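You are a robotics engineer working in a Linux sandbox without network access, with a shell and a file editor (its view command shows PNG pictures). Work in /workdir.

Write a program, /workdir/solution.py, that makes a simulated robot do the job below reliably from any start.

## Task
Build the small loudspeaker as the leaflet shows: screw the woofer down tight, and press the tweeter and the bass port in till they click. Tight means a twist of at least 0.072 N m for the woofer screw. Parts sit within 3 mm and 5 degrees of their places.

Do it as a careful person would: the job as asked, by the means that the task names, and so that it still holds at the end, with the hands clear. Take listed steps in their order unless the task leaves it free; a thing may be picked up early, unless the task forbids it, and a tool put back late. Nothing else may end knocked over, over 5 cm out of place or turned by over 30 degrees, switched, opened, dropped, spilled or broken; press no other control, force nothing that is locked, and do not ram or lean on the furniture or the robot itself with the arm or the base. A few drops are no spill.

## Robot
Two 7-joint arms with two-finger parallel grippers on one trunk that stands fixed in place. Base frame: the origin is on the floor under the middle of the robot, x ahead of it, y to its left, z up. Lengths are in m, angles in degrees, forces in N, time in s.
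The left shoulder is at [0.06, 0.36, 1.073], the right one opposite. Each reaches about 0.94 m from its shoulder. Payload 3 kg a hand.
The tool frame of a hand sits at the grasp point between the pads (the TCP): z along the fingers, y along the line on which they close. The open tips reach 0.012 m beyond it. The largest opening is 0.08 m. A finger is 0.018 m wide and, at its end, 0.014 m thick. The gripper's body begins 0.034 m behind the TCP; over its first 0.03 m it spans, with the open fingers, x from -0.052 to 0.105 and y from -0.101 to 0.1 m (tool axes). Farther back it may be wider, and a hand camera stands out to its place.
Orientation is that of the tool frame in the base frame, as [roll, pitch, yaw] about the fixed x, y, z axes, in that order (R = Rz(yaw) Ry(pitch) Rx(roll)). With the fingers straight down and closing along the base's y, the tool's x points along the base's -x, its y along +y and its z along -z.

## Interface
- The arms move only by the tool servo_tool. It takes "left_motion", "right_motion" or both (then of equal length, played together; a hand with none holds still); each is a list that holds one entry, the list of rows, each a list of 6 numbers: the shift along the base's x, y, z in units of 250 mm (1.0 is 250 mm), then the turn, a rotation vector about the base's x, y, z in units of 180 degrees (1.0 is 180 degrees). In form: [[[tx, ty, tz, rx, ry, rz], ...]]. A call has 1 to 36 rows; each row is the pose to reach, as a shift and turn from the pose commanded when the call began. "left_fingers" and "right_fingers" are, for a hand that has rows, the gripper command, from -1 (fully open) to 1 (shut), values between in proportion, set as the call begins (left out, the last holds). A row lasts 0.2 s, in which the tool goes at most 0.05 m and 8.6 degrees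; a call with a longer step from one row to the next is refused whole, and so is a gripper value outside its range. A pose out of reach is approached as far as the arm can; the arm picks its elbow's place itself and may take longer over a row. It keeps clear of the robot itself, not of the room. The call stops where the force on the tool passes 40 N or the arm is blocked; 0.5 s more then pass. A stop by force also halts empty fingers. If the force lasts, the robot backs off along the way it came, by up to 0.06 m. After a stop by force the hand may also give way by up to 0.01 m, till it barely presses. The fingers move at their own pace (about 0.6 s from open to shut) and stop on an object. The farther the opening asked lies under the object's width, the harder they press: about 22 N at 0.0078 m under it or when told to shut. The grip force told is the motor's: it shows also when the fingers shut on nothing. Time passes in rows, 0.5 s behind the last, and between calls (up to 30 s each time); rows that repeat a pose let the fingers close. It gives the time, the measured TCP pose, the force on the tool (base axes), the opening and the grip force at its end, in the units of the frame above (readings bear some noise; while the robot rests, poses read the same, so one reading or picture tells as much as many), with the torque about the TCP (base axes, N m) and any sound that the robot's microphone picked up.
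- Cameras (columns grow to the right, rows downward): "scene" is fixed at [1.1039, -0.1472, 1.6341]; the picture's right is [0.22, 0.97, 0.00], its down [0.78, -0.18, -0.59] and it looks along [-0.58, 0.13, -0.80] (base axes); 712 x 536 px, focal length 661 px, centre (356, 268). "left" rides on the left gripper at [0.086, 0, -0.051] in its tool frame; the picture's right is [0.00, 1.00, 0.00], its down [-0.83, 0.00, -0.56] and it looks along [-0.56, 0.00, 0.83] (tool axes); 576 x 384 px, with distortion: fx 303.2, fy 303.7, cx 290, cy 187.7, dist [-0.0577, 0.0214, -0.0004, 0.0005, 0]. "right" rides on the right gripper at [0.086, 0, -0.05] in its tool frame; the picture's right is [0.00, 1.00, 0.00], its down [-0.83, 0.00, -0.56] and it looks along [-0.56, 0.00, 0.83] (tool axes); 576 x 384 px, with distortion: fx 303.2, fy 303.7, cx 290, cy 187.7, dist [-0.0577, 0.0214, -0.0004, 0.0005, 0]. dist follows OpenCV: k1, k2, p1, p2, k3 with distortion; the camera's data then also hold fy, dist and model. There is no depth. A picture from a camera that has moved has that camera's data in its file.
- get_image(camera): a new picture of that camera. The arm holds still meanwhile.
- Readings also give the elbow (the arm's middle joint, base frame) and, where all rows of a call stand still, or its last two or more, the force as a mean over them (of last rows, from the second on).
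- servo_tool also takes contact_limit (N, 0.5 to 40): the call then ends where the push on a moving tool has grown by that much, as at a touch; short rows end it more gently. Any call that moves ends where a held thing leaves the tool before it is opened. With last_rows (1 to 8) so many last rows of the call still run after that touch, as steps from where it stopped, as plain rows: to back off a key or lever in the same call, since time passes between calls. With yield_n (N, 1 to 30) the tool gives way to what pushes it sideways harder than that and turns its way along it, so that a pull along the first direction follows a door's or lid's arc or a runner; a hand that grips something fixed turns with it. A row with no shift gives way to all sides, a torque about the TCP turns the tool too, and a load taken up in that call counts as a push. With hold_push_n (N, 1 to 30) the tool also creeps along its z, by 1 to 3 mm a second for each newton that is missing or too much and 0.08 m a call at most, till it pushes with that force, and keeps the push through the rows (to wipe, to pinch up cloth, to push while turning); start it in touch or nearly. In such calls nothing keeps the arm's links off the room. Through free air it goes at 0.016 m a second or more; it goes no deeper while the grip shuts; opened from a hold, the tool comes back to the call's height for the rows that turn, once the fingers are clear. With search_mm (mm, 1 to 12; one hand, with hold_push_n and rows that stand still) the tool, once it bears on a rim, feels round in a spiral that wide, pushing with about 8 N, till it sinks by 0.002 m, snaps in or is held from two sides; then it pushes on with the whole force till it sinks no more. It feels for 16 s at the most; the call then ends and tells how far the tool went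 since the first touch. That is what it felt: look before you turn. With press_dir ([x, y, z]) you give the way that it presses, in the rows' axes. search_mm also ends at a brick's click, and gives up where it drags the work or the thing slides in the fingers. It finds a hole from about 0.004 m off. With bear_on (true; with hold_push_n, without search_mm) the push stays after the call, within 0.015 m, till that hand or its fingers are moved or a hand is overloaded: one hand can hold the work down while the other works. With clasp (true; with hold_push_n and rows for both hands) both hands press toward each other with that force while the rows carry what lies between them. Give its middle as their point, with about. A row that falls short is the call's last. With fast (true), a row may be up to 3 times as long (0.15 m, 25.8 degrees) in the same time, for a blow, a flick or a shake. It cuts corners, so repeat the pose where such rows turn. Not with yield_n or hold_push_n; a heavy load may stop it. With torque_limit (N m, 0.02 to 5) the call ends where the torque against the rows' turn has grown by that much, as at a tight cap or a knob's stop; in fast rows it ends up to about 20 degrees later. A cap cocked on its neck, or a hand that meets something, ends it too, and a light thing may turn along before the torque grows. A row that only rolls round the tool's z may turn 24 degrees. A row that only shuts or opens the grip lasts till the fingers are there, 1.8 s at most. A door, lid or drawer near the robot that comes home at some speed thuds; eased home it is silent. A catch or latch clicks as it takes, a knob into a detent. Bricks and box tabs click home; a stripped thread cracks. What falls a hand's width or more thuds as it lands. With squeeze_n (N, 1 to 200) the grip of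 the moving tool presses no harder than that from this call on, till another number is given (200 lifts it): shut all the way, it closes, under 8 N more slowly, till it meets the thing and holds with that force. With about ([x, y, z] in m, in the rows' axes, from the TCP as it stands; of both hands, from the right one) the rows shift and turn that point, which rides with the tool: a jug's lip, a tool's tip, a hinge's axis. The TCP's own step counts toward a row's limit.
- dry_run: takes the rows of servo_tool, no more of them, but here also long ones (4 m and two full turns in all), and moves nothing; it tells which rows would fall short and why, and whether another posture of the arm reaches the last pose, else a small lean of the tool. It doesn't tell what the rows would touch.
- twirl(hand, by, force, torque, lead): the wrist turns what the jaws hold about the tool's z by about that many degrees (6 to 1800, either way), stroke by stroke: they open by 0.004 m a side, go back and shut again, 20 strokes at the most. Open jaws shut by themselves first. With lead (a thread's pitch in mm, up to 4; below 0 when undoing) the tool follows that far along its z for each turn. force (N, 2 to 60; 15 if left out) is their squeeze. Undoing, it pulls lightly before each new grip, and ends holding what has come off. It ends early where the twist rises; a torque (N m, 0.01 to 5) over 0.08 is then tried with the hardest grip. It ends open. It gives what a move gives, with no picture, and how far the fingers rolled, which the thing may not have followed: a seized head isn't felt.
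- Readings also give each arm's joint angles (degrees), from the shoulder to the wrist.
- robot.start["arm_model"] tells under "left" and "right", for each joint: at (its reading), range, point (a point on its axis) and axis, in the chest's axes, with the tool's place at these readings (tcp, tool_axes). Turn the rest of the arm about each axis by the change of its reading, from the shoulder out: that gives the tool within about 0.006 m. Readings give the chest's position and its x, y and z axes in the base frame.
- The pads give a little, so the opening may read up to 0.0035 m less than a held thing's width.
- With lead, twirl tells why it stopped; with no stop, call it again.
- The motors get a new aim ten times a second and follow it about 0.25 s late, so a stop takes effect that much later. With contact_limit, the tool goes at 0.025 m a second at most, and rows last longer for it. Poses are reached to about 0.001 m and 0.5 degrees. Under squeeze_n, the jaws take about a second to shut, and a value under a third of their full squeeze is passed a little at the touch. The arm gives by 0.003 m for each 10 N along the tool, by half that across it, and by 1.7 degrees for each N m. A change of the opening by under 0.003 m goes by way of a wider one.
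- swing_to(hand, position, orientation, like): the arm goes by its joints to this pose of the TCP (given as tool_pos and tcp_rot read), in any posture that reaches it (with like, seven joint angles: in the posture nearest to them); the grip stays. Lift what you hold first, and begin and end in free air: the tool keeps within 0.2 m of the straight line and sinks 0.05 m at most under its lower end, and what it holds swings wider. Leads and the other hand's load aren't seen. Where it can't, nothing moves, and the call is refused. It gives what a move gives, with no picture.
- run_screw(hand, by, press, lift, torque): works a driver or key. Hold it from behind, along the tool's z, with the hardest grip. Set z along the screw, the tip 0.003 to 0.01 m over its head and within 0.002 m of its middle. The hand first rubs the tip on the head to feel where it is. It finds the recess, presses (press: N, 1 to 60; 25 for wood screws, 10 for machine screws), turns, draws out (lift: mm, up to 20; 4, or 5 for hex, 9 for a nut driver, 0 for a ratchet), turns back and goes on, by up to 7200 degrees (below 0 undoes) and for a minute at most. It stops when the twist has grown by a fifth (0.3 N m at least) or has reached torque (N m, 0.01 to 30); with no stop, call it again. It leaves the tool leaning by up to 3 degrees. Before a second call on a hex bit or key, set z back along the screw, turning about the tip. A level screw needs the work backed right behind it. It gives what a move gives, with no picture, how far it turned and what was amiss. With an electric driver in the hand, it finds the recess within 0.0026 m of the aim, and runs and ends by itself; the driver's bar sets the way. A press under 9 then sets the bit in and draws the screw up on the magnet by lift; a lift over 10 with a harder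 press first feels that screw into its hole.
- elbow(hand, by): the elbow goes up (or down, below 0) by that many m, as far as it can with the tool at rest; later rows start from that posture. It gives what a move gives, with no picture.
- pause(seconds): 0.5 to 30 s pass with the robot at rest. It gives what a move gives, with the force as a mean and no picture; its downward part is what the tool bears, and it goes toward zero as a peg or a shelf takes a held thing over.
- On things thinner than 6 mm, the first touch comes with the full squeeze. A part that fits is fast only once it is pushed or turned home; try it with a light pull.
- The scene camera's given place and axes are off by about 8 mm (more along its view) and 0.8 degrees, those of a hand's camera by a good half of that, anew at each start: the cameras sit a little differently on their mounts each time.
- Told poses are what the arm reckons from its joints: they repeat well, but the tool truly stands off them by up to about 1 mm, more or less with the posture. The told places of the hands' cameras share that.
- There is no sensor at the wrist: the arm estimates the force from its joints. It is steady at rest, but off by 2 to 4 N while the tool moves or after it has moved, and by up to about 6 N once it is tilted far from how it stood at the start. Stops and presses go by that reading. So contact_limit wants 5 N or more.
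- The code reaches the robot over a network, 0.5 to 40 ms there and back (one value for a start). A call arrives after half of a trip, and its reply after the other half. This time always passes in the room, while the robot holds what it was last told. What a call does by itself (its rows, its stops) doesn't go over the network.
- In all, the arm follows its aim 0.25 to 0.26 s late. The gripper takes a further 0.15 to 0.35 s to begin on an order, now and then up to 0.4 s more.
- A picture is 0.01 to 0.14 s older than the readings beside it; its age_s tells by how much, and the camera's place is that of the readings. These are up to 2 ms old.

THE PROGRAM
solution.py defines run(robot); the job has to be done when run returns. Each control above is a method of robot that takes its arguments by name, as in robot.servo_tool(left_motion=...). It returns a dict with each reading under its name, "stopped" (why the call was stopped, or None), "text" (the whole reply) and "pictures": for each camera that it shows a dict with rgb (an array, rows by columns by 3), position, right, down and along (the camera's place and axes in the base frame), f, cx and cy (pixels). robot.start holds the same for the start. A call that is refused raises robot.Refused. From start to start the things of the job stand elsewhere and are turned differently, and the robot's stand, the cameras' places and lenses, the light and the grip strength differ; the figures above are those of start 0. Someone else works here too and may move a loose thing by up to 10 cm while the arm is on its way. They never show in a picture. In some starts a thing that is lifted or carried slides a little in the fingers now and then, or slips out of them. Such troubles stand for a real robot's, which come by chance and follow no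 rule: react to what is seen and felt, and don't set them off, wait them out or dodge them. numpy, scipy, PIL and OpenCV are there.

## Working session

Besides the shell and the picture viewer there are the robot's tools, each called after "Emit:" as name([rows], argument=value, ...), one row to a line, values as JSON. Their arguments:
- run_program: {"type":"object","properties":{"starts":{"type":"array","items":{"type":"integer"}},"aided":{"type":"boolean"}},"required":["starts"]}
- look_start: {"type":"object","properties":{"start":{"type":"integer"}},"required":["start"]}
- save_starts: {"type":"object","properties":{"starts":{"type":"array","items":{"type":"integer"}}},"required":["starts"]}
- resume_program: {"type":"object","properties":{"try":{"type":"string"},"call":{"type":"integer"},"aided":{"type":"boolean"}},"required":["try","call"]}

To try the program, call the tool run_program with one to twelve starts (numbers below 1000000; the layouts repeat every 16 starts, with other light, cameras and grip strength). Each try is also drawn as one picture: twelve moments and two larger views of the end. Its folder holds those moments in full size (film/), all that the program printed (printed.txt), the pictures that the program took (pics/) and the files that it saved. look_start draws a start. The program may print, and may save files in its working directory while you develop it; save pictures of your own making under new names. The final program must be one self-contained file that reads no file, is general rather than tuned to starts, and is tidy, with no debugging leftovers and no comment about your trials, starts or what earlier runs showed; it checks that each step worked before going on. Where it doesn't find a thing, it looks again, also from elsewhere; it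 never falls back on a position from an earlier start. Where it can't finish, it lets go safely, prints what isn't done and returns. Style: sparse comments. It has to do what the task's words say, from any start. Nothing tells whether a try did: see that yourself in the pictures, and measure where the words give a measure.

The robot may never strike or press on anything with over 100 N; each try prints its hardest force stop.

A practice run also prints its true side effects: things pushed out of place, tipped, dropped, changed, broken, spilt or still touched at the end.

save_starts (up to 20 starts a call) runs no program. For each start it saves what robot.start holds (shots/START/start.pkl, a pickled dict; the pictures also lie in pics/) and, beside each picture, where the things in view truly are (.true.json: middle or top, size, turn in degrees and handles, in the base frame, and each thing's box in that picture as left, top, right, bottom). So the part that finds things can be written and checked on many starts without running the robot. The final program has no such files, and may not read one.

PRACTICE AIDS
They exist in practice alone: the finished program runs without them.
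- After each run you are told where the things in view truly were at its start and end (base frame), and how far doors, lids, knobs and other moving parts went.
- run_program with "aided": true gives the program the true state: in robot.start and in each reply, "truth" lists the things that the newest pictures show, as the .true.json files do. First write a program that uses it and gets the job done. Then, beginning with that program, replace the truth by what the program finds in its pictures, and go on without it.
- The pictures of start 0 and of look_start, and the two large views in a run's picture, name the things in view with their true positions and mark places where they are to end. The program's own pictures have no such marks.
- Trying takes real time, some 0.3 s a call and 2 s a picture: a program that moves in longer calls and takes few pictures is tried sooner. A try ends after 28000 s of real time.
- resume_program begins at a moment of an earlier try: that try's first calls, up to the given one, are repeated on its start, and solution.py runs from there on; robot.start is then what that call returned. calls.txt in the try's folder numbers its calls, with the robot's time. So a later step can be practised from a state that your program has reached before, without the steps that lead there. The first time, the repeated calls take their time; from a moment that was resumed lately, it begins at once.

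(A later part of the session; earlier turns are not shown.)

```bash
cd /workdir && ls && wc -l src/*.py && cat mk.sh && cat dev/res.py && cat /tmp/stop1.py
```

```text
__pycache__
dev
mk.sh
pics
runs
shots
solution.py
src
src_old_aided
start0
tab.py
  240 src/a_geometry.py
  157 src/b_planning.py
  122 src/d1_looks.py
  251 src/d2_fitting.py
  148 src/d3_search.py
  181 src/d4_bench.py
  189 src/e_arm.py
  668 src/f_job.py
 1956 total
#!/bin/bash
cd /workdir
case $1 in
 dev) cat src/*.py dev/harness.py $2 > solution.py;;
 final) cat src/*.py > solution.py;;
esac
python -m py_compile solution.py && wc -l solution.py

def run(robot):
    import glob
    t=robot.start['t']; run,pic=next((r,p) for r,p in CASES if abs(pickle.load(open('/workdir/runs/%s/p%03d.pkl'%(r,p),'rb'))['last']['t']-t)<.6)
    job=resumed(robot,run,pic); job.mapped=False; job.failures=1
    for a in job.arms: a.yaw=a.pose[3]
    steps=Job.steps; Job.steps=lambda s:[x for x in steps(s) if any(w in x[0] for w in ONLY)]
    job.build(); print('calls',REC.k,'t',job.readings['t'])
STOP_AFTER=1
```

```bash
cd /workdir && cat src/f_job.py
```

```text
# ---------------------------------------------------------------- moving and looking round

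# Where a camera stands beside the cabinet, and the hand's yaw and pitch there.
LOOKOUTS = ((-0.14, 0.11, 15, 15), (0.02, 0.17, 90, 20), (0.14, 0.13, 150, 35), (0.20, 0.02, 180, 42))


class Looker:
    def __init__(self, robot):
        self.robot = robot
        self.readings = dict(robot.start)
        self.arms = [Arm(robot, side, self.readings) for side in ('right', 'left')]
        self.bench = Bench()
        self.calibrated = False
        self.tried = set()
        self.failures = 0

    def held(self):
        return [arm.held.kind for arm in self.arms if arm.held]

    def travel(self, arm, goal, opening=None):
        for other in self.arms:
            if other is not arm:
                self.park(other)
        self.go(arm, goal, opening)

    def go(self, arm, goal, opening=None):
        try:
            self.follow_route(arm, goal, opening)
        except NoWay:
            arm.retreat(self.bench.all('wall'))
            self.follow_route(arm, goal, opening)

    def follow_route(self, arm, goal, opening):
        balls = arm.balls() if opening is None else np.vstack([arm.balls(), hand_balls(opening)])
        corners = route(arm, arm.unwound(goal), balls, self.bench.obstacles() + [self.bench.table])
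        if corners[0][2] > arm.pose[2] + MM:
            arm.move(corners[0], step=0.02)
        arm.move(*corners[1:], step=0.025 if arm.held else 0.04, opening=opening)

    def park(self, arm):
        if length(arm.pose[:3] - arm.home[:3]) > 0.02:
            self.go(arm, arm.home)
            if abs(arm.joints[2]) > np.radians(10):
                arm.swing_home()

    def view_among(self, arms, poses, costs, watch=None):
        """A view from the best of the poses that can be got to; none if there is no such pose."""
        balls = np.vstack([arm.balls() for arm in arms]) + [0, 0, 0, 0.01]
        for arm, pose in choose(arms, poses, costs, balls, self.bench.obstacles(), [self.bench.table], watch, 0 * UP, 3):
            with suppress(NoWay):
                self.travel(arm, pose)
                return [arm.view(masked=True)]
        return []

    def view_about(self, arm, target, distance, yaw, pitch):
        changes = grid(range(-30, 31, 10), range(-10, 11, 5), (0, 0.04, 0.08))
        poses = shifted(viewing(target, distance, yaw + changes[:, 0], pitch + changes[:, 1]), UP * changes[:, 2:])
        return self.view_among([arm], poses, length(changes / [15, 10, 0.03]))

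    def close_views(self, point, pitch=5):
        """Two views of a point on top of something, from close by and from different sides."""
        arms, views = [arm for arm in self.arms if not arm.held], []
        distances, yaws, pitches = grid((0.125, 0.15, 0.18, 0.22, 0.27), range(0, 360, 20), range(-25, 36, 10)).T
        poses = viewing(point, distances, yaws, pitches)
        costs = (distances - 0.125) / 0.02 + ((pitches - pitch) / 20) ** 2
        for _ in range(2):
            views += self.view_among(arms, poses, costs, point + UP * 6 * MM)
            if views:
                arms = [arm for arm in arms if arm.mount is views[0].mount]
                costs = costs + 8 * np.maximum(0, np.cos(np.radians(yaws - arms[0].pose[3])) + 0.5)
        if views:
            self.bench.align(views)
        return views

    def survey(self):
        """Views of the whole table; after each failure they are taken from other places."""
        wider, aside = ((1, 0), (1.3, 0.04), (0.75, -0.05))[self.failures % 3]
        views = self.view_about(self.arms[0], [0.46, aside - 0.02, 1.22], 0, 0, 20)
        if not views:
            raise NoWay('no way to look at the table')
        if not self.bench.things:
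            self.bench.things.append(self.bench.find_cabinet(views))
        middle = self.bench.one('cabinet').p * [1, 1, 0]
        for arm in self.arms:
            for x, y, yaw, pitch in LOOKOUTS:
                eye = middle + [x * min(wider, 1.1), y * arm.sign * wider, 1.14]
                views += self.view_about(arm, eye, 0, -arm.sign * yaw, pitch)
        return views

    def calibrate(self, views):
        """Finds how each camera sits on its hand; adds the views taken for that."""
        own = {arm: [view for view in views if view.mount is arm.mount] for arm in self.arms}
        for arm in self.arms:
            fit_mount(arm.mount, self.bench.one('cabinet'), own[arm], [], 12)
        self.bench.map_large(views, self.held())
        cabinet = self.bench.one('cabinet')
        for arm in self.arms[::-1]:
            for yaw, pitch in ((170, 25), (90, -5), (0, 25), (-40, 0)):
                own[arm] += self.view_about(arm, cabinet.world([0, 0, 0.1]), 0.17, -arm.sign * yaw, pitch)
            for reach in (6, 2):
                fit_mount(arm.mount, cabinet, own[arm], self.bench.others(cabinet), reach)
        self.calibrated = True
        return sum(own.values(), [])

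    def look_round(self):
        bench, views = self.bench, self.survey()
        if not self.calibrated:
            views = self.calibrate(views)
        before = bench.things
        bench.map_large(views, self.held())
        bench.map_parts(views, before, self.held(), SURE + 0.15 * max(0, self.failures - 1))
        self.clear_doubts()

    def clear_doubts(self):
        """Looks closely at seats that may be filled and at what may be a part; faint screws are taken only for want of better."""
        bench, fits = self.bench, []

        def adopt(least):
            for share, thing in ranked(fits):
                if share > least and bench.lacking(thing.kind, self.held()) and thing not in bench.things \
                        and (share > FAIR or thing.kind == 'screw'):
                    bench.things.append(thing)

        for seat in SEATS:
            if seat in self.tried - bench.filled and bench.lacking(seat.kind, self.held()):
                views = self.close_views(bench.one('cabinet').world(seat.at(seat.mouth - seat.foot[2])))
                bench.check_seat(seat, views)
                if views and seat not in bench.filled:
                    fits += bench.search_near(bench.rider(seat), views)
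        while bench.doubts:
            adopt(FAIR)
            share, doubt = bench.doubts[0]
            if bench.lacking(doubt.kind, self.held()):
                views = self.close_views(np.r_[centre(doubt)[:2], doubt.bounds()[1][2]])
                fits += bench.search_near(doubt, views) if views else [(share - 0.05, doubt)] * stands(doubt)
            bench.doubts.pop(0)
        adopt(FAINT)


# ---------------------------------------------------------------- handling

def displacement(thing, home):
    """How far a thing is out of place, as a share of what is allowed."""
    return max(length(thing.p - home.p) / 0.05, abs((thing.yaw - home.yaw + 90) % 180 - 90) / 30)


class Handler(Looker):
    def __init__(self, robot):
        super().__init__(robot)
        self.homes = {}

    def ways_to_take(self, thing, things=None, count=1, grip=None):
        grip = grip or grip_for(thing)
        things = self.bench.obstacles(thing) if things is None else [other for other in things if other is not thing]
        poses, costs = grasps(thing, grip)
        costs = costs + min(self.failures, 2) * (1 + np.cos(np.radians(poses[:, 3] + 137 * self.failures)))
        grounds = [other for other in things if other.kind in ('cabinet', 'woofer') and thing.p[2] > TABLE + 0.08]
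        return choose(self.arms, poses, costs, hand_balls(grip.opening * MM), [t for t in things if t not in grounds],
                      grounds + [self.bench.table], thing.world(np.array(grip.point) * MM) + UP * 0.01 * (not thing.upright),
                      count=count)

    def ways_to_drag(self, base, goal):
        train, ways = self.bench.train(base), []
        handle, goal, things = train[-1], self.bench.slid(base, goal)[-1], self.bench.obstacles(*train)
        hand = hand_balls(grip_for(handle).opening * MM)
        for arm, pose in self.ways_to_take(handle, count=20):
            end = arm.unwound(placings(handle.within(pose[:3], axes(pose)), pose, goal.p, [goal.yaw])[0])
            way = between(pose, end)
            if abs(end[3] - pose[3]) < 90 and np.isfinite(arm.strain(way, things)).all() \
                    and clearance(posed(hand, way), things).min() > 2 * SAFE:
                ways.append((arm, pose))
                if len(ways) > 2:
                    break
        return ways

    def approach(self, thing, ways, grip):
        for arm, pose in ways:
            with suppress(NoWay):
                self.travel(arm, shifted(pose, HOVER), grip.opening * MM)
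                return arm, pose
        raise NoWay('no way to take the %s' % thing.kind)

    def grasp(self, thing, grip, find_ways):
        point = np.array(grip.point) * MM
        for _ in range(3):
            arm, pose = self.approach(thing, find_ways(), grip)
            before = thing.world(point)
            self.bench.locate([arm.view()], thing)
            shift = thing.world(point) - before
            if length(shift) < 3.5 * MM:
                break
        else:
            raise Trouble('the %s does not keep still' % thing.kind)
        goal = pose[:3] + shift
        if arm.feel(goal + UP * 6 * MM - arm.pose[:3], 4 * MM, 9):
            arm.feel(goal - arm.pose[:3], 4 * MM, 9)
        if arm.pose[2] - goal[2] > 1.8 * MM:
            raise Trouble('something is in the way at the %s' % thing.kind)
        arm.fingers(0)
        if not max(grip.width - 4.5, 1) < arm.opening / MM < (grip.width or grip.opening) + 2:
            arm.fingers(grip.opening * MM)
            raise Trouble('the fingers missed the %s' % thing.kind)
        arm.held = thing.within(*arm.frame)
        arm.held.p[1] -= arm.held.world(point)[1]
        arm.pinch = arm.held.world(point)
        return arm

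    def take(self, thing, grip=None):
        grip = grip or grip_for(thing)
        arm = self.grasp(thing, grip, lambda: self.ways_to_take(thing, count=6, grip=grip))
        self.bench.things.remove(thing)
        if thing.kind != 'screw' and grip.width:
            arm.see_gripped(arm.view(), self.bench.others())
        return arm

    def release(self, arm):
        thing, arm.held = arm.load, None
        arm.fingers(min(0.08, arm.opening + 0.011))
        arm.rise(0.03, 0.01)
        return thing

    def choose_release(self, arm, poses, costs):
        """The best of some poses in which the fingers have room to open, if any."""
        balls = hand_balls(min(0.08, arm.opening + 0.011)) - [0, 0, 0, 2.5 * MM]
        table = replace(self.bench.table, p=self.bench.table.p - UP * 2.5 * MM)
        return [pose for _, pose in choose([arm], poses, costs, balls, self.bench.obstacles(), [table])]

    def way_to_place(self, arm, base, spots, yaws, lifts=(0,)):
        """Which spot of a base suits the held thing, at which of the yaws, and how far above it the hand must let go."""
        for lift, (number, spot) in itertools.product(lifts, enumerate(spots)):
            poses = placings(arm.held, arm.pose, base.world(spot) + UP * lift, np.add(yaws, base.yaw))
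            # A screw shows best with the dark woofer behind it.
            inward = -axes(poses)[:, :, 0] @ base.R[:, :2] @ spot[:2] / 0.03 * (arm.held.kind == 'screw')
            for pose in self.choose_release(arm, poses, 1.5 + inward):
                return number, arm.held.carried(pose[:3], axes(pose)).yaw - base.yaw, lift
        raise NoWay('no way to place the %s' % arm.held.kind)

    def aim(self, arm, base, spot, yaw):
        """Holds a thing upright over a spot of a base, looking at both from close by."""
        for looks in range(4):
            pose = arm.unwound(placings(arm.held, arm.pose, base.world(spot) + UP * 0.014, [base.yaw + yaw])[0])
            off = max(length(pose[:3] - arm.pose[:3]) / (4 * MM), length(turn_between(arm.frame[1], axes(pose))) / 4)
            if looks and off < 1 + looks // 3:
                return arm.move(pose)
            if looks < 3:
                self.travel(arm, pose)
                view = arm.view()
                self.bench.locate([view], base, arm.load)
                arm.see_held(view, self.bench.others())
        raise Trouble('could not line up the %s' % arm.held.kind)

    def still_upright(self, arm):
        """A screw that catches on its hole may tip in the fingers instead of stopping the hand."""
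        if arm.held.kind == 'screw':
            arm.see_held(arm.view(), self.bench.others())
        return arm.load.upright

    def insert(self, arm, base, mouth, yaw, depth):
        """Lowers the foot of the held thing that deep into a hole of a base."""
        cross = np.array([(0, 1), (0, -1), (1, 0), (-1, 0)])
        for x, y in ((0, 0), *cross * 1.2, *SQUARE * 1.3, *cross * 2.5):
            self.aim(arm, base, mouth, yaw)
            rim = base.world(mouth)
            arm.sink(rim + turn(arm.pose[3]) @ [x * MM, y * MM, 2 * MM])
            if arm.feel(UP * (rim[2] - min(depth, 6 * MM) - arm.load.p[2])):
                if depth > 7 * MM:
                    arm.feel(UP * (rim[2] - depth - arm.load.p[2]), 3 * MM)
                if arm.load.p[2] < rim[2] - depth + min(depth / 3, 8 * MM) and self.still_upright(arm):
                    return
            arm.rise(rim[2] + 0.014 - arm.load.p[2])
        raise Trouble('the %s did not go in' % arm.held.kind)

    def free_spots(self, thing, things, keep_free=None, gap=0.015):
        """Places on the table for a thing, nearest first, out of the way of other things and of some balls."""
        reach = range(-450, 451, 15)
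        moves = grid(reach, reach, (0,)) * MM
        for move in moves[np.argsort(length(moves), kind='stable')]:
            goal = replace(thing, p=thing.p + move)
            if self.bench.room(goal.p[None]) > 0.035:
                outline = goal.outline()
                if clearance(outline, things, 2 * gap) > gap and self.bench.room(outline[::4]) > 0.015 \
                        and (keep_free is None or clearance(keep_free, [goal]) > 0.015):
                    yield goal

    def handy_spot(self, thing, things, keep_free=None):
        """The nearest free place from which a thing can be taken again."""
        spots = itertools.islice(self.free_spots(thing, things, keep_free), 40)
        return next((spot for spot in spots if self.ways_to_take(spot, things)), None)

    def roomy_spots(self, thing, things):
        """Some free places for a thing, those with much room round them first."""
        for gap in (0.06, 0.035, 0.015):
            yield from itertools.islice(self.free_spots(thing, things, gap=gap), 0, 120, 6)

    def set_down(self, arm, goals):
        """Sets the held part on the table, as upright as the hand can, at the first of some places that suits."""
        poses = np.vstack([placings(arm.held, arm.pose, 0 * UP, range(0, 360, 15)),
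                           grid((0,), (0,), (0,), range(0, 360, 15), range(-40, 51, 5), (0,))])
< truncated lines 301-363 >
...  usable = usable[::len(usable) // 600 + 1]
        bodies, totals = [np.zeros((0, hands.shape[1] + 9, 4))], [np.zeros(0)]
        for arm in self.arms if len(usable) else ():
            own = arm.unwound(poses[usable])
            total = costs[usable] + arm.strain(own, fixed)
            body = np.hstack([hands[usable], arm.chain.balls(arm.chain.solve(own, arm.joints, arm.pose)[0])])
            bodies.append(body[np.isfinite(total)])
            totals.append(total[np.isfinite(total)])
        return np.vstack(bodies), np.concatenate(totals)

    def room_plans(self, target, base, loose):
        """Ways to get at a thing: their cost, where a heavy base goes, what else must go and what must stay free."""
        bench = self.bench
        fixed = bench.obstacles(target, *loose, *bench.train(base))
        bodies, costs = self.reaches(target, fixed)
        if not len(costs):
            return
        in_way = np.array([clearance(bodies, [thing]) < SAFE + 3 * MM for thing in loose], bool).reshape(-1, len(costs))
        reach, angles = range(-90, 91, 15), (0, -12, 12, -24, 24) if base.kind == 'cabinet' else (0,)
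        for move in grid(reach, reach, angles) if base.kind == 'stand' or TWEETER not in bench.filled else np.zeros((1, 3)):
            steps = [Thing(base.kind, base.p + [x * MM, y * MM, 0], turn(angle) @ base.R)
                     for x, y, angle in np.outer(np.linspace(0.2, 1, 6), move)]
            swept = np.vstack([step.outline() for step in steps])
            hit, cost = in_way, np.where(in_way.any(0), costs, np.inf)
            if move.any():
                # Once the driving has begun, nothing heavy is moved so far that it would have to go back.
                if bench.fast and displacement(steps[-1], self.homes.get(base.kind, base)) > 0.85:
                    continue
                if clearance(swept, fixed + [target]) < 0.01 or bench.room(steps[-1].outline()[::4]) < 0.003:
                    continue
                hit = in_way | np.array([clearance(swept, [thing]) < 0.012 for thing in loose], bool)[:, None]
                cost = costs + 2 + length(move * [1, 1, 3]) / 40
            cost = cost + 1.5 * hit.sum(0)
            cost[clearance(bodies, bench.slid(base, steps[-1])) < SAFE + 6 * MM] = np.inf
            for i in np.argsort(cost)[:1 if move.any() else 30:3]:
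                if np.isfinite(cost[i]):
                    movers = [thing for thing, gone in zip(loose, hit[:, i]) if gone]
                    yield cost[i], base, steps[-1] if move.any() else base, movers, np.vstack([bodies[i], swept])

    def make_room(self, target):
        """Moves what keeps the hands from a thing; tells whether there was a way to."""
        bench = self.bench
        loose = [thing for thing in bench.things if thing.kind in ('port', 'tweeter')
                 and thing is not target and thing.upright and self.ways_to_take(thing)]
        plans = [sorted(self.room_plans(target, base, loose), key=lambda plan: plan[0])[:25]
                 for base in bench.things if base.kind in HEAVY and bench.train(base)[-1].kind in GRIPS]
        for _, base, place, movers, keep_free in sorted(sum(plans, []), key=lambda plan: plan[0]):
            things, goals = bench.obstacles(*movers, *bench.train(base)) + bench.slid(base, place), []
            for thing in movers:
                goals.append(self.handy_spot(thing, things + bench.slid(base, base), keep_free))
                if goals[-1] is None:
                    break
                things.append(goals[-1])
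            else:
                if self.ways_to_take(target, things) and (movers if place is base else self.ways_to_drag(base, place)):
                    for thing, goal in zip(movers, goals):
                        self.set_down(self.take(thing), [goal])
                    if place is not base:
                        self.homes.setdefault(base.kind, replace(base))
                        self.drag(base, place)
                    return True
        return False


# ---------------------------------------------------------------- the job

class Job(Handler):
    def __init__(self, robot):
        super().__init__(robot)
        self.mapped = self.checked = False
        self.checks = 0
        self.notes = []

    def fetch(self, kind):
        """The arm that holds a thing of a kind, which it takes if need be."""
        for arm in self.arms:
            if arm.held and arm.held.kind == kind:
                return arm
        self.empty_hands()
        for _ in range(3):
            things = self.bench.all(kind) or [self.bench.one(kind)]
            efforts = [effort(ways[0][1][None])[0] if ways else np.inf for ways in map(self.ways_to_take, things)]
            if min(efforts) < np.inf:
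                thing = things[np.argmin(efforts)]
                if kind == 'driver' and thing.upright:
                    self.homes[kind] = replace(thing)
                return self.take(thing)
            if not any(map(self.lay_out, things)) and not any(map(self.make_room, things)):
                break
        for thing in things:
            if kind == 'screw' and thing.upright and self.ways_to_take(thing, grip=SKEW_GRIP):
                return self.take(thing, SKEW_GRIP)
        raise NoWay('no room to take the %s' % kind)

    def empty_hands(self):
        for arm in self.arms:
            if arm.held and arm.held.kind == 'driver':
                self.stow_driver()
            elif arm.held:
                things = self.bench.obstacles()
                spots = self.roomy_spots(Thing(arm.held.kind, np.r_[arm.load.p[:2], TABLE]), things)
                self.set_down(arm, (spot for spot in spots if self.ways_to_take(spot, things)))

    def gauge_beside(self, arm, seat, yaw):
        cabinet = self.bench.one('cabinet')
        for outward in ((1.42, 1, 0), (1, 1.42, 0)):
            spot = seat.at() * outward + UP * 0.1
            if self.choose_release(arm, placings(arm.held, arm.pose, cabinet.world(spot), [cabinet.yaw + yaw]), np.zeros(1)):
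                self.aim(arm, cabinet, spot, yaw)
                return arm.gauge(cabinet.world(spot))

    def fit(self, seats):
        """Sets a part into one of the seats."""
        bench, kind = self.bench, seats[0].kind
        arm, cabinet = self.fetch(kind), bench.one('cabinet')
        seats = sorted(seats, key=lambda seat: length(cabinet.world(seat.at()) - arm.pose[:3]))
        yaws = range(0, 360, {'woofer': 90, 'screw': 8}.get(kind, 15))
        lifts = np.arange(2, 8.5) if kind == 'screw' else np.arange(0, 20, 2)
        try:
            number, yaw, lift = self.way_to_place(arm, cabinet, [seat.at(seat.proud) for seat in seats], yaws, lifts * MM)
        except NoWay:
            self.empty_hands()
            raise
        seat = seats[number]
        if kind == 'screw':
            self.gauge_beside(arm, seat, yaw)
        self.tried.add(seat)
        clicks = arm.clicks
        self.insert(arm, cabinet, seat.at(seat.mouth - seat.foot[2]), yaw, seat.depth - (lift or -MM))
        held, width = arm.held, arm.opening
        self.release(arm)
        view = arm.view()
        bench.locate([view], cabinet, bench.rider(seat))
        bench.check_seat(seat, [view])
        if seat not in bench.filled:
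            arm.take_back(held, width)
            raise Trouble('the %s is not in its place' % kind)
        if seat in (TWEETER, PORT) and arm.clicks > clicks:
            bench.fast.add(seat)

    def press_home(self, seat):
        cabinet = self.bench.one('cabinet')
        self.empty_hands()
        top = seat.at(SOLIDS[seat.kind][-1].surface()[:, 2].max() / MM)
        poses = np.array([[*cabinet.world(top + UP * 0.015), cabinet.yaw + yaw, 0, 0] for yaw in (-90, 90)])
        arms = sorted(self.arms, key=lambda arm: length(arm.pose[:3] - poses[0, :3]))
        ways = [way for arm in arms for way in choose([arm], poses, np.zeros(2), hand_balls(0.022),
                                                      self.bench.obstacles(seat), [self.bench.table])]
        if not ways:
            raise NoWay('no way to press the %s' % seat.kind)
        arm, pose = ways[0]
        self.travel(arm, shifted(pose, UP * 0.017), 0.022)
        self.bench.locate([arm.view()], cabinet)
        clicks = arm.clicks
        arm.feel(cabinet.world(top + UP * 0.017) - arm.pose[:3], 3 * MM)
        for _ in range(12):
            if arm.clicks > clicks or arm.read('wrist_force')[2] > 28 \
                    or arm.servo(np.linspace(arm.pose, shifted(arm.pose, -UP * 1.5 * MM), 4)[1:]):
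                break
        arm.rise(0.03)
        if arm.clicks == clicks:
            self.bench.filled.discard(seat)
            raise Trouble('the %s did not click' % seat.kind)
        self.bench.fast.add(seat)

    def run_down(self, arm, head):
        """Leans the driver on a screw, which starts it, and follows till it stalls; tells whether it did."""
        arm.sink(head + UP * 2 * MM)
        arm.feel(-UP * 10 * MM, limit=6)
        top, stops, loaded = arm.pose[2], [], False
        for _ in range(12):
            feed = np.outer(np.arange(1, 31), -UP) * (0.09 if loaded else 0.11) * MM
            loaded = not arm.servo([shifted(arm.pose, by) for by in feed], contact_limit=10 if loaded else 16)
            sunk = head[2] - arm.load.p[2]
            if sunk > 0.013:
                break
            if not loaded:
                deep = top - arm.pose[2] > 3.2 * MM or sunk > 5.7 * MM
                stops.append((sunk, deep))
                if deep and len(stops) > 1 and stops[-2][1] and sunk - stops[-2][0] < 0.7 * MM:
                    return True
                if len(stops) > 3 and sunk - stops[-4][0] < 0.7 * MM:
                    break
        return False

    def drive(self, seat):
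        arm = self.fetch('driver')
        if arm.held.R[2, 2] > -0.96:
            return self.stow_driver()
        cabinet, head = self.bench.one('cabinet'), seat.at(seat.proud + 20)
        yaw = self.way_to_place(arm, cabinet, [head], range(0, 360, 15))[1]
        for _ in range(2):
            self.aim(arm, cabinet, head, yaw)
            stalled = self.run_down(arm, cabinet.world(head))
            arm.rise(0.028)
            if stalled:
                self.bench.fast.add(seat)
                self.checked = False
                return
        self.bench.filled.discard(seat)
        raise Trouble('the driver did not take the screw')

    def stow_driver(self):
        arm, stand = self.fetch('driver'), self.bench.one('stand')
        home = self.homes.get('driver', stand).yaw - stand.yaw
        for turns in ((0,), (-20, -10, 10, 20), range(0, 360, 15)):
            with suppress(NoWay):
                yaw = self.way_to_place(arm, stand, [HOLSTER], np.add(turns, home))[1]
                break
        else:
            raise NoWay('no way to put the driver back')
        self.insert(arm, stand, UP * 0.07, yaw, 0.07 - HOLSTER[2])
        driver = Thing('driver', stand.world(HOLSTER), turn(self.release(arm).yaw))
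        self.bench.things.append(driver)
        self.bench.locate([arm.view()], driver)

    def check_screws(self):
        """Looks at the heads from the side; one that stands proud is to be driven again."""
        bench = self.bench
        views = self.close_views(bench.one('cabinet').world([0, 0, 0.112]), pitch=-15)
        proud = set()
        for seat in SCREWS:
            share, screw = bench.in_seat(seat, views)
            if share > LIKELY and screw.p[2] - bench.rider(seat).p[2] > 1.2 * MM:
                proud.add(seat)
        self.checks += 1
        if self.checks < 3:
            bench.fast -= proud
        elif proud:
            self.notes.append('a screw still looks proud of the woofer')
        self.checked = True

    def astray(self, kind):
        return kind in self.homes and not self.bench.fast and any(
            displacement(thing, self.homes[kind]) > 0.6 for thing in self.bench.all(kind))

    def put_back(self, kind):
        base, home = self.bench.one(kind), self.homes[kind]
        if self.failures > 2:
            self.notes.append('the %s is not back in its place' % self.homes.pop(kind).kind)
            return
        if kind == 'stand':
            home.R = base.R
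        self.empty_hands()
        self.drag(base, home)

    def steps(self):
        """What is left to do, in order: (words, action) pairs."""
        filled, fast = self.bench.filled, self.bench.fast
        empty = [seat for seat in SCREWS if seat not in filled]
        loose = [seat for seat in SCREWS if seat not in fast]
        stowed = any(driver.upright for driver in self.bench.all('driver'))
        steps = [
            (WOOFER not in filled, 'set the woofer in', lambda: self.fit([WOOFER])),
            (empty, 'put the screws in', lambda: self.fit(empty)),
            (self.astray('cabinet'), 'put the cabinet back', lambda: self.put_back('cabinet')),
            (self.astray('stand'), "put the driver's stand back", lambda: self.put_back('stand')),
            (loose, 'drive the screws', lambda: self.drive(loose[0])),
            (not stowed, 'put the driver back', self.stow_driver),
            (not self.checked, 'check the screws', self.check_screws),
            (TWEETER not in filled, 'set the tweeter in', lambda: self.fit([TWEETER])),
            (TWEETER not in fast, 'press the tweeter home', lambda: self.press_home(TWEETER)),
            (PORT not in filled, 'set the bass port in', lambda: self.fit([PORT])),
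            (PORT not in fast, 'press the bass port home', lambda: self.press_home(PORT)),
        ]
        return [(words, action) for due, words, action in steps if due]

    def attempt(self, action, *arguments):
        try:
            action(*arguments)
            return True
        except Exception as trouble:
            print('Setback: %s.' % trouble)
            return False

    def advance(self):
        if not self.mapped:
            self.look_round()
            self.mapped = True
        if self.failures > 2:
            self.empty_hands()
        for _, action in self.steps()[:1]:
            action()

    def let_go(self, arm):
        if arm.held:
            arm.feel(UP * (TABLE - arm.load.bounds()[0][2]), 0.01)
            self.release(arm)

    def build(self):
        for _ in range(60):
            if not self.steps() or self.failures > 6:
                break
            self.mapped = self.attempt(self.advance)
            self.failures = 0 if self.mapped else self.failures + 1
        self.attempt(self.empty_hands)
        for arm in self.arms:
            self.attempt(self.let_go, arm)
        for arm in sorted(self.arms, key=lambda arm: arm.pose[2]):
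            self.attempt(self.park, arm)
        undone = [words for words, _ in self.steps()] + self.notes
        print('Not done: %s.' % '; '.join(undone) if undone else 'The loudspeaker is built.')


def run(robot):
    Job(robot).build()
```

```bash
cd /workdir && sed -n 298,366p src/f_job.py; cat src/e_arm.py
```

```text
        """Sets the held part on the table, as upright as the hand can, at the first of some places that suits."""
        poses = np.vstack([placings(arm.held, arm.pose, 0 * UP, range(0, 360, 15)),
                           grid((0,), (0,), (0,), range(0, 360, 15), range(-40, 51, 5), (0,))])
        points = arm.held.surface() @ axes(poses).transpose(0, 2, 1)
        low, high = points.min(1), points.max(1)
        tilts = np.degrees(np.arccos(np.clip(axes(poses)[:, 2] @ arm.held.R[:, 2], -1, 1)))
        for goal in goals:
            poses[:, :3] = goal.p - np.c_[(low + high)[:, :2] / 2, low[:, 2]]
            for pose in self.choose_release(arm, poses, tilts):
                return self.put_down(arm, pose)
        raise NoWay('no way to set the %s down' % arm.held.kind)

    def put_down(self, arm, pose):
        self.travel(arm, shifted(pose, UP * 0.015))
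        arm.feel(-UP * 0.0155, 2 * MM)
        held, width, thing = arm.held, arm.opening, self.release(arm)
        if thing.upright:
            thing = Thing(thing.kind, np.r_[thing.p[:2], TABLE], turn(thing.yaw))
        try:
            self.bench.locate([arm.view()], thing)
        except Trouble:
            arm.take_back(held, width)
            raise
        self.bench.things.append(thing)

    def lay_out(self, thing):
        """Shifts a fallen part to where it can be taken properly; tells whether there was a way to."""
        grip = LOOSE_GRIPS.get(thing.kind)
        if thing.upright or not grip or not self.ways_to_take(thing, grip=grip):
            return False
        arm = self.take(thing, grip)
        # Closing the fingers has turned it square to them.
        skew = (arm.pose[3] - heading(thing) + 90) % 180 - 90
        arm.held = spun(arm.load, skew - 90 * round(skew / 110)).within(*arm.frame)
        thing, things = arm.load, self.bench.obstacles()
        thing.p[2] += TABLE - thing.surface()[:, 2].min()
        for spot in self.roomy_spots(thing, things):
            for angle in (0, 30, -30, 60, -60, 90, -90, 135, -135, 180):
                goal = spun(spot, angle)
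                pose = arm.pose + [0, 0, 0, angle, 0, 0]
                pose[:3] = goal.p - axes(pose) @ arm.held.p
                if self.ways_to_take(goal, things):
                    for pose in self.choose_release(arm, pose[None], np.zeros(1)):
                        self.put_down(arm, pose)
                        return True
        raise NoWay('no free place for the %s' % thing.kind)

    def drag(self, base, goal):
        """Slides the cabinet along by the wall of a hole, or the stand by the driver in it."""
        train = self.bench.train(base)
        arm = self.grasp(train[-1], grip_for(train[-1]), lambda: self.ways_to_drag(base, goal))
        end = self.bench.slid(base, goal)[-1]
        try:
            arm.move(arm.unwound(placings(arm.held, arm.pose, end.p, [end.yaw])[0]), step=4 * MM)
        finally:
            end = self.release(arm) if arm.held else end
            for thing in train:
                thing.p, thing.R = np.r_[end.p[:2], thing.p[2]], turn(thing.yaw + end.yaw - train[-1].yaw)
        self.bench.locate([arm.view()], base)

    def reaches(self, target, fixed):
        """Balls of hand and arm in the ways to take a thing that only the fixed things leave, and their costs."""
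        poses, costs = grasps(target, grip_for(target))
        hands = posed(hand_balls(grip_for(target).opening * MM)[::4], poses)
        usable = np.flatnonzero((clearance(hands, fixed) > SAFE + 3 * MM) & (clearance(hands, [self.bench.table]) > MM))
        usable = usable[::len(usable) // 600 + 1]
        bodies, totals = [np.zeros((0, hands.shape[1] + 9, 4))], [np.zeros(0)]
        for arm in self.arms if len(usable) else ():
            own = arm.unwound(poses[usable])


# ---------------------------------------------------------------- the arms

PARKED = {'left': [0.50, 0.31, 1.29], 'right': [0.48, -0.38, 1.20]}


class Arm:
    def __init__(self, robot, side, readings):
        self.robot, self.side, self.readings = robot, side, readings
        self.sign = 1 if side == 'left' else -1
        self.chain = Chain(robot.start['arm_model'][side], np.array(robot.start['chest position']))
        self.home = np.r_[PARKED[side], 0, 0, 0]
        self.mount = np.zeros(6)
        self.held = self.pinch = None
        self.yaw = self.clicks = 0

    def read(self, name):
        return np.array(self.readings['%s_%s' % (self.side, name)], float)

    @property
    def pose(self):
        R = Rotation.from_euler('xyz', self.read('tcp_rot'), degrees=True).as_matrix()
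        angles = Rotation.from_matrix(R @ DOWN).as_euler('ZYX', degrees=True)
        return self.unwound(np.r_[self.read('tool_pos'), angles])

    @property
    def joints(self):
        return np.radians(self.read('joint angles'))

    def unwound(self, poses):
        """The same poses with the yaw near the last one commanded, or else inside the wrist's range."""
        poses = np.array(poses, float)
        low = -180 - 85 * self.sign
        change = (poses[..., 3] - self.yaw + 180) % 360 - 180
        poses[..., 3] = np.where(np.abs(change) < 30, self.yaw + change, (poses[..., 3] - low) % 360 + low)
        return poses

    def strain(self, poses, things):
        """How awkward each pose is; infinite where it is out of reach or the arm would touch."""
        q, reached = self.chain.solve(poses, self.joints, self.pose)
        twisted = reached & (np.abs(q[:, 4]) > np.radians(70))
        if twisted.any():
            reached[twisted] = self.chain.solve(shifted(poses[twisted], UP * 0.25), q[twisted], poses[twisted])[1]
        spare = np.degrees(np.minimum(q - self.chain.limits[:, 0], self.chain.limits[:, 1] - q)).min(1)
        gap = clearance(self.chain.balls(q), things, 0.03)
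        cost = np.maximum(0, [12 - spare, *([[50], [22]] - np.degrees(q.T[[3, 5]]))]).T @ [1 / 8, 1 / 8, 1 / 5]
        cost += (0.03 - gap) / 0.015
        cost += (q[:, 2] / 0.9) ** 2 + np.maximum(0, 0.1 - self.sign * poses[:, 1]) * 2 + 0.3 * (self.sign > 0)
        return np.where(reached & (gap > SAFE), cost, np.inf)

    @property
    def opening(self):
        return float(self.read('grip_width'))

    @property
    def frame(self):
        pose = self.pose
        return pose[:3], axes(pose)

    @property
    def load(self):
        """What the hand holds, in the base frame."""
        return self.held.carried(*self.frame)

    def balls(self):
        return np.vstack([hand_balls(self.opening)] + ([as_balls(self.held.surface())] if self.held else []))

    def servo(self, poses, opening=None, **options):
        start, poses = self.pose, np.atleast_2d(poses)
        turns = turn_between(axes(start), axes(poses)) / 180
        options[self.side + '_motion'] = [np.c_[(poses[:, :3] - start[:3]) / 0.25, turns].tolist()]
        if opening is not None:
            options[self.side + '_fingers'] = float(np.clip(1 - opening / 0.04, -1, 1))
        reply = self.robot.servo_tool(**options)
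        self.readings.update(reply)
        self.yaw = poses[-1, 3]
        self.clicks += 'snap' in reply['text']
        stopped = reply['stopped'] or ''
        if self.held and (self.opening < 0.8 * MM or 'left the tool' in stopped):
            kind, self.held = self.held.kind, None
            self.servo([self.pose] * 3, self.opening + 0.01)
            raise Trouble('the %s left the fingers' % kind)
        if 'was blocked' in stopped:
            raise Trouble('the %s arm was blocked' % self.side)
        return stopped

    def move(self, *corners, step=0.04, opening=None):
        rows, last = [], self.pose
        for corner in corners:
            if length(corner - last) > 1e-4:
                rows += [*between(last, corner, step, 6.3), corner]
            last = corner
        rows = rows[:-1] or [last]
        for first in range(0, len(rows), 26):
            stopped = self.servo(rows[first:first + 26], opening)
            if stopped:
                raise Trouble('the %s arm was stopped: %s' % (self.side, stopped))
        if length(self.pose[:3] - last[:3]) > 6 * MM or length(turn_between(axes(self.pose), axes(last))) > 4:
            raise NoWay('the %s arm fell short' % self.side)

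    def swing_home(self):
        """Goes by its joints to the parking place, in the plainest posture; tells whether it could."""
        plain = self.chain.solve(self.home[None], np.radians([0, -10, 0, 110, 0, 80, 0]), self.home)[0][0]
        try:
            reply = self.robot.swing_to(hand=self.side, position=self.home[:3].tolist(), orientation=[180, 0, 180],
                                        like=np.degrees(plain).tolist())
        except self.robot.Refused:
            return False
        self.readings.update(reply)
        return True

    def retreat(self, things):
        """Leaves an awkward posture: up as far as the elbow has room, then home, if need be with the hand levelled."""
        way = between(self.pose, shifted(self.pose, UP * max(0, 1.2 - self.pose[2])), 0.015)
        room = clearance(self.chain.balls(self.chain.solve(way, self.joints, self.pose)[0]), things) > 0
        self.servo(way[:max(1, np.argmin([*(room | (way[:, 2] < 1.05)), False]))])
        if not self.swing_home():
            self.servo(np.linspace(self.pose, self.pose * [1, 1, 1, 0.8, 0, 0], 21)[1:])
            self.swing_home()

    def rise(self, by, step=0.015):
        self.servo(between(self.pose, shifted(self.pose, UP * by), step))

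    def sink(self, spot, stages=3):
        """Brings the foot of the held thing down to a spot in steps, each taking up the last one's error."""
        for z in np.linspace(self.load.p[2], spot[2], stages + 1)[1:]:
            error = np.r_[spot[:2], z] - self.load.p
            if length(error[:2]) < 0.3 * MM:
                error[:2] = 0
            self.servo(between(self.pose, shifted(self.pose, error), 4 * MM))

    def feel(self, by, step=1.2 * MM, limit=7.0):
        """Shifts the hand downward until something is in the way; tells whether it got all the way."""
        goal = self.pose[:3] + by
        for _ in range(6):
            start = self.pose
            stopped = self.servo(between(start, shifted(start, by), max(step, length(by) / 34)), contact_limit=limit)
            by = UP * (goal[2] - self.pose[2])
            if -by[2] < (0.5 if stopped else 1.8) * MM:
                return True
            if not stopped or 'passed its limit' in stopped or start[2] - self.pose[2] < 0.4 * MM:
                break
        return False

    def gauge(self, spot):
        """Touches a level spot with the held thing's foot, which tells how far along the line of sight that is."""
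        self.sink(spot + UP * 4 * MM, 1)
        if not self.feel(-UP * 9 * MM):
            sight = self.held.p - EYE
            shift = sight * (spot[2] - self.load.p[2]) / (self.frame[1] @ sight)[2]
            self.held.p, self.pinch = self.held.p + shift, self.pinch + shift
        self.rise(0.016)

    def fingers(self, opening):
        for _ in range(3):
            before = self.opening
            self.servo([self.pose] * 5, opening)
            if abs(self.opening - opening) < MM or opening == 0 and self.read('grasp_force') > 12 \
                    and abs(self.opening - before) < 0.5 * MM:
                break

    def take_back(self, held, width):
        """Grips a screw again if it has clung to a pad."""
        if held.kind == 'screw':
            self.fingers(0)
            self.held = held if abs(self.opening - width) < 2.5 * MM else None

    def view(self, masked=False):
        """A new picture; masked leaves out the held thing like the fingers."""
        picture = self.robot.get_image(camera=self.side)['pictures'][self.side]
        p, R = self.frame
        fingers = [Thing('finger', p + R[:, 1] * side * self.opening / 2, R * [side, side, 1]) for side in (-1, 1)]
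        return View(picture, self.mount, fingers + ([self.load] if masked and self.held else []))

    def see_gripped(self, view, others):
        """Finds how closing the fingers has moved a thing."""
        p, R = self.frame
        share, seen = refine(self.load, [view], others, spread_of(0.6, 0.4, 0.1, 0.7, 1, 2), (p + R @ self.pinch, R))
        if share > LIKELY:
            self.held = seen.within(p, R)

    def see_held(self, view, others):
        """Finds how a thing has slid or tipped in the fingers."""
        p, R = self.frame
        fit = (refit_screw if self.held.kind == 'screw' else refit)(self.load, [view], others, (p + R @ self.pinch, R))
        if fit[0] < FAINT:
            raise Trouble('the %s does not show in the fingers' % self.held.kind)
        self.held = fit[1].within(p, R)
```

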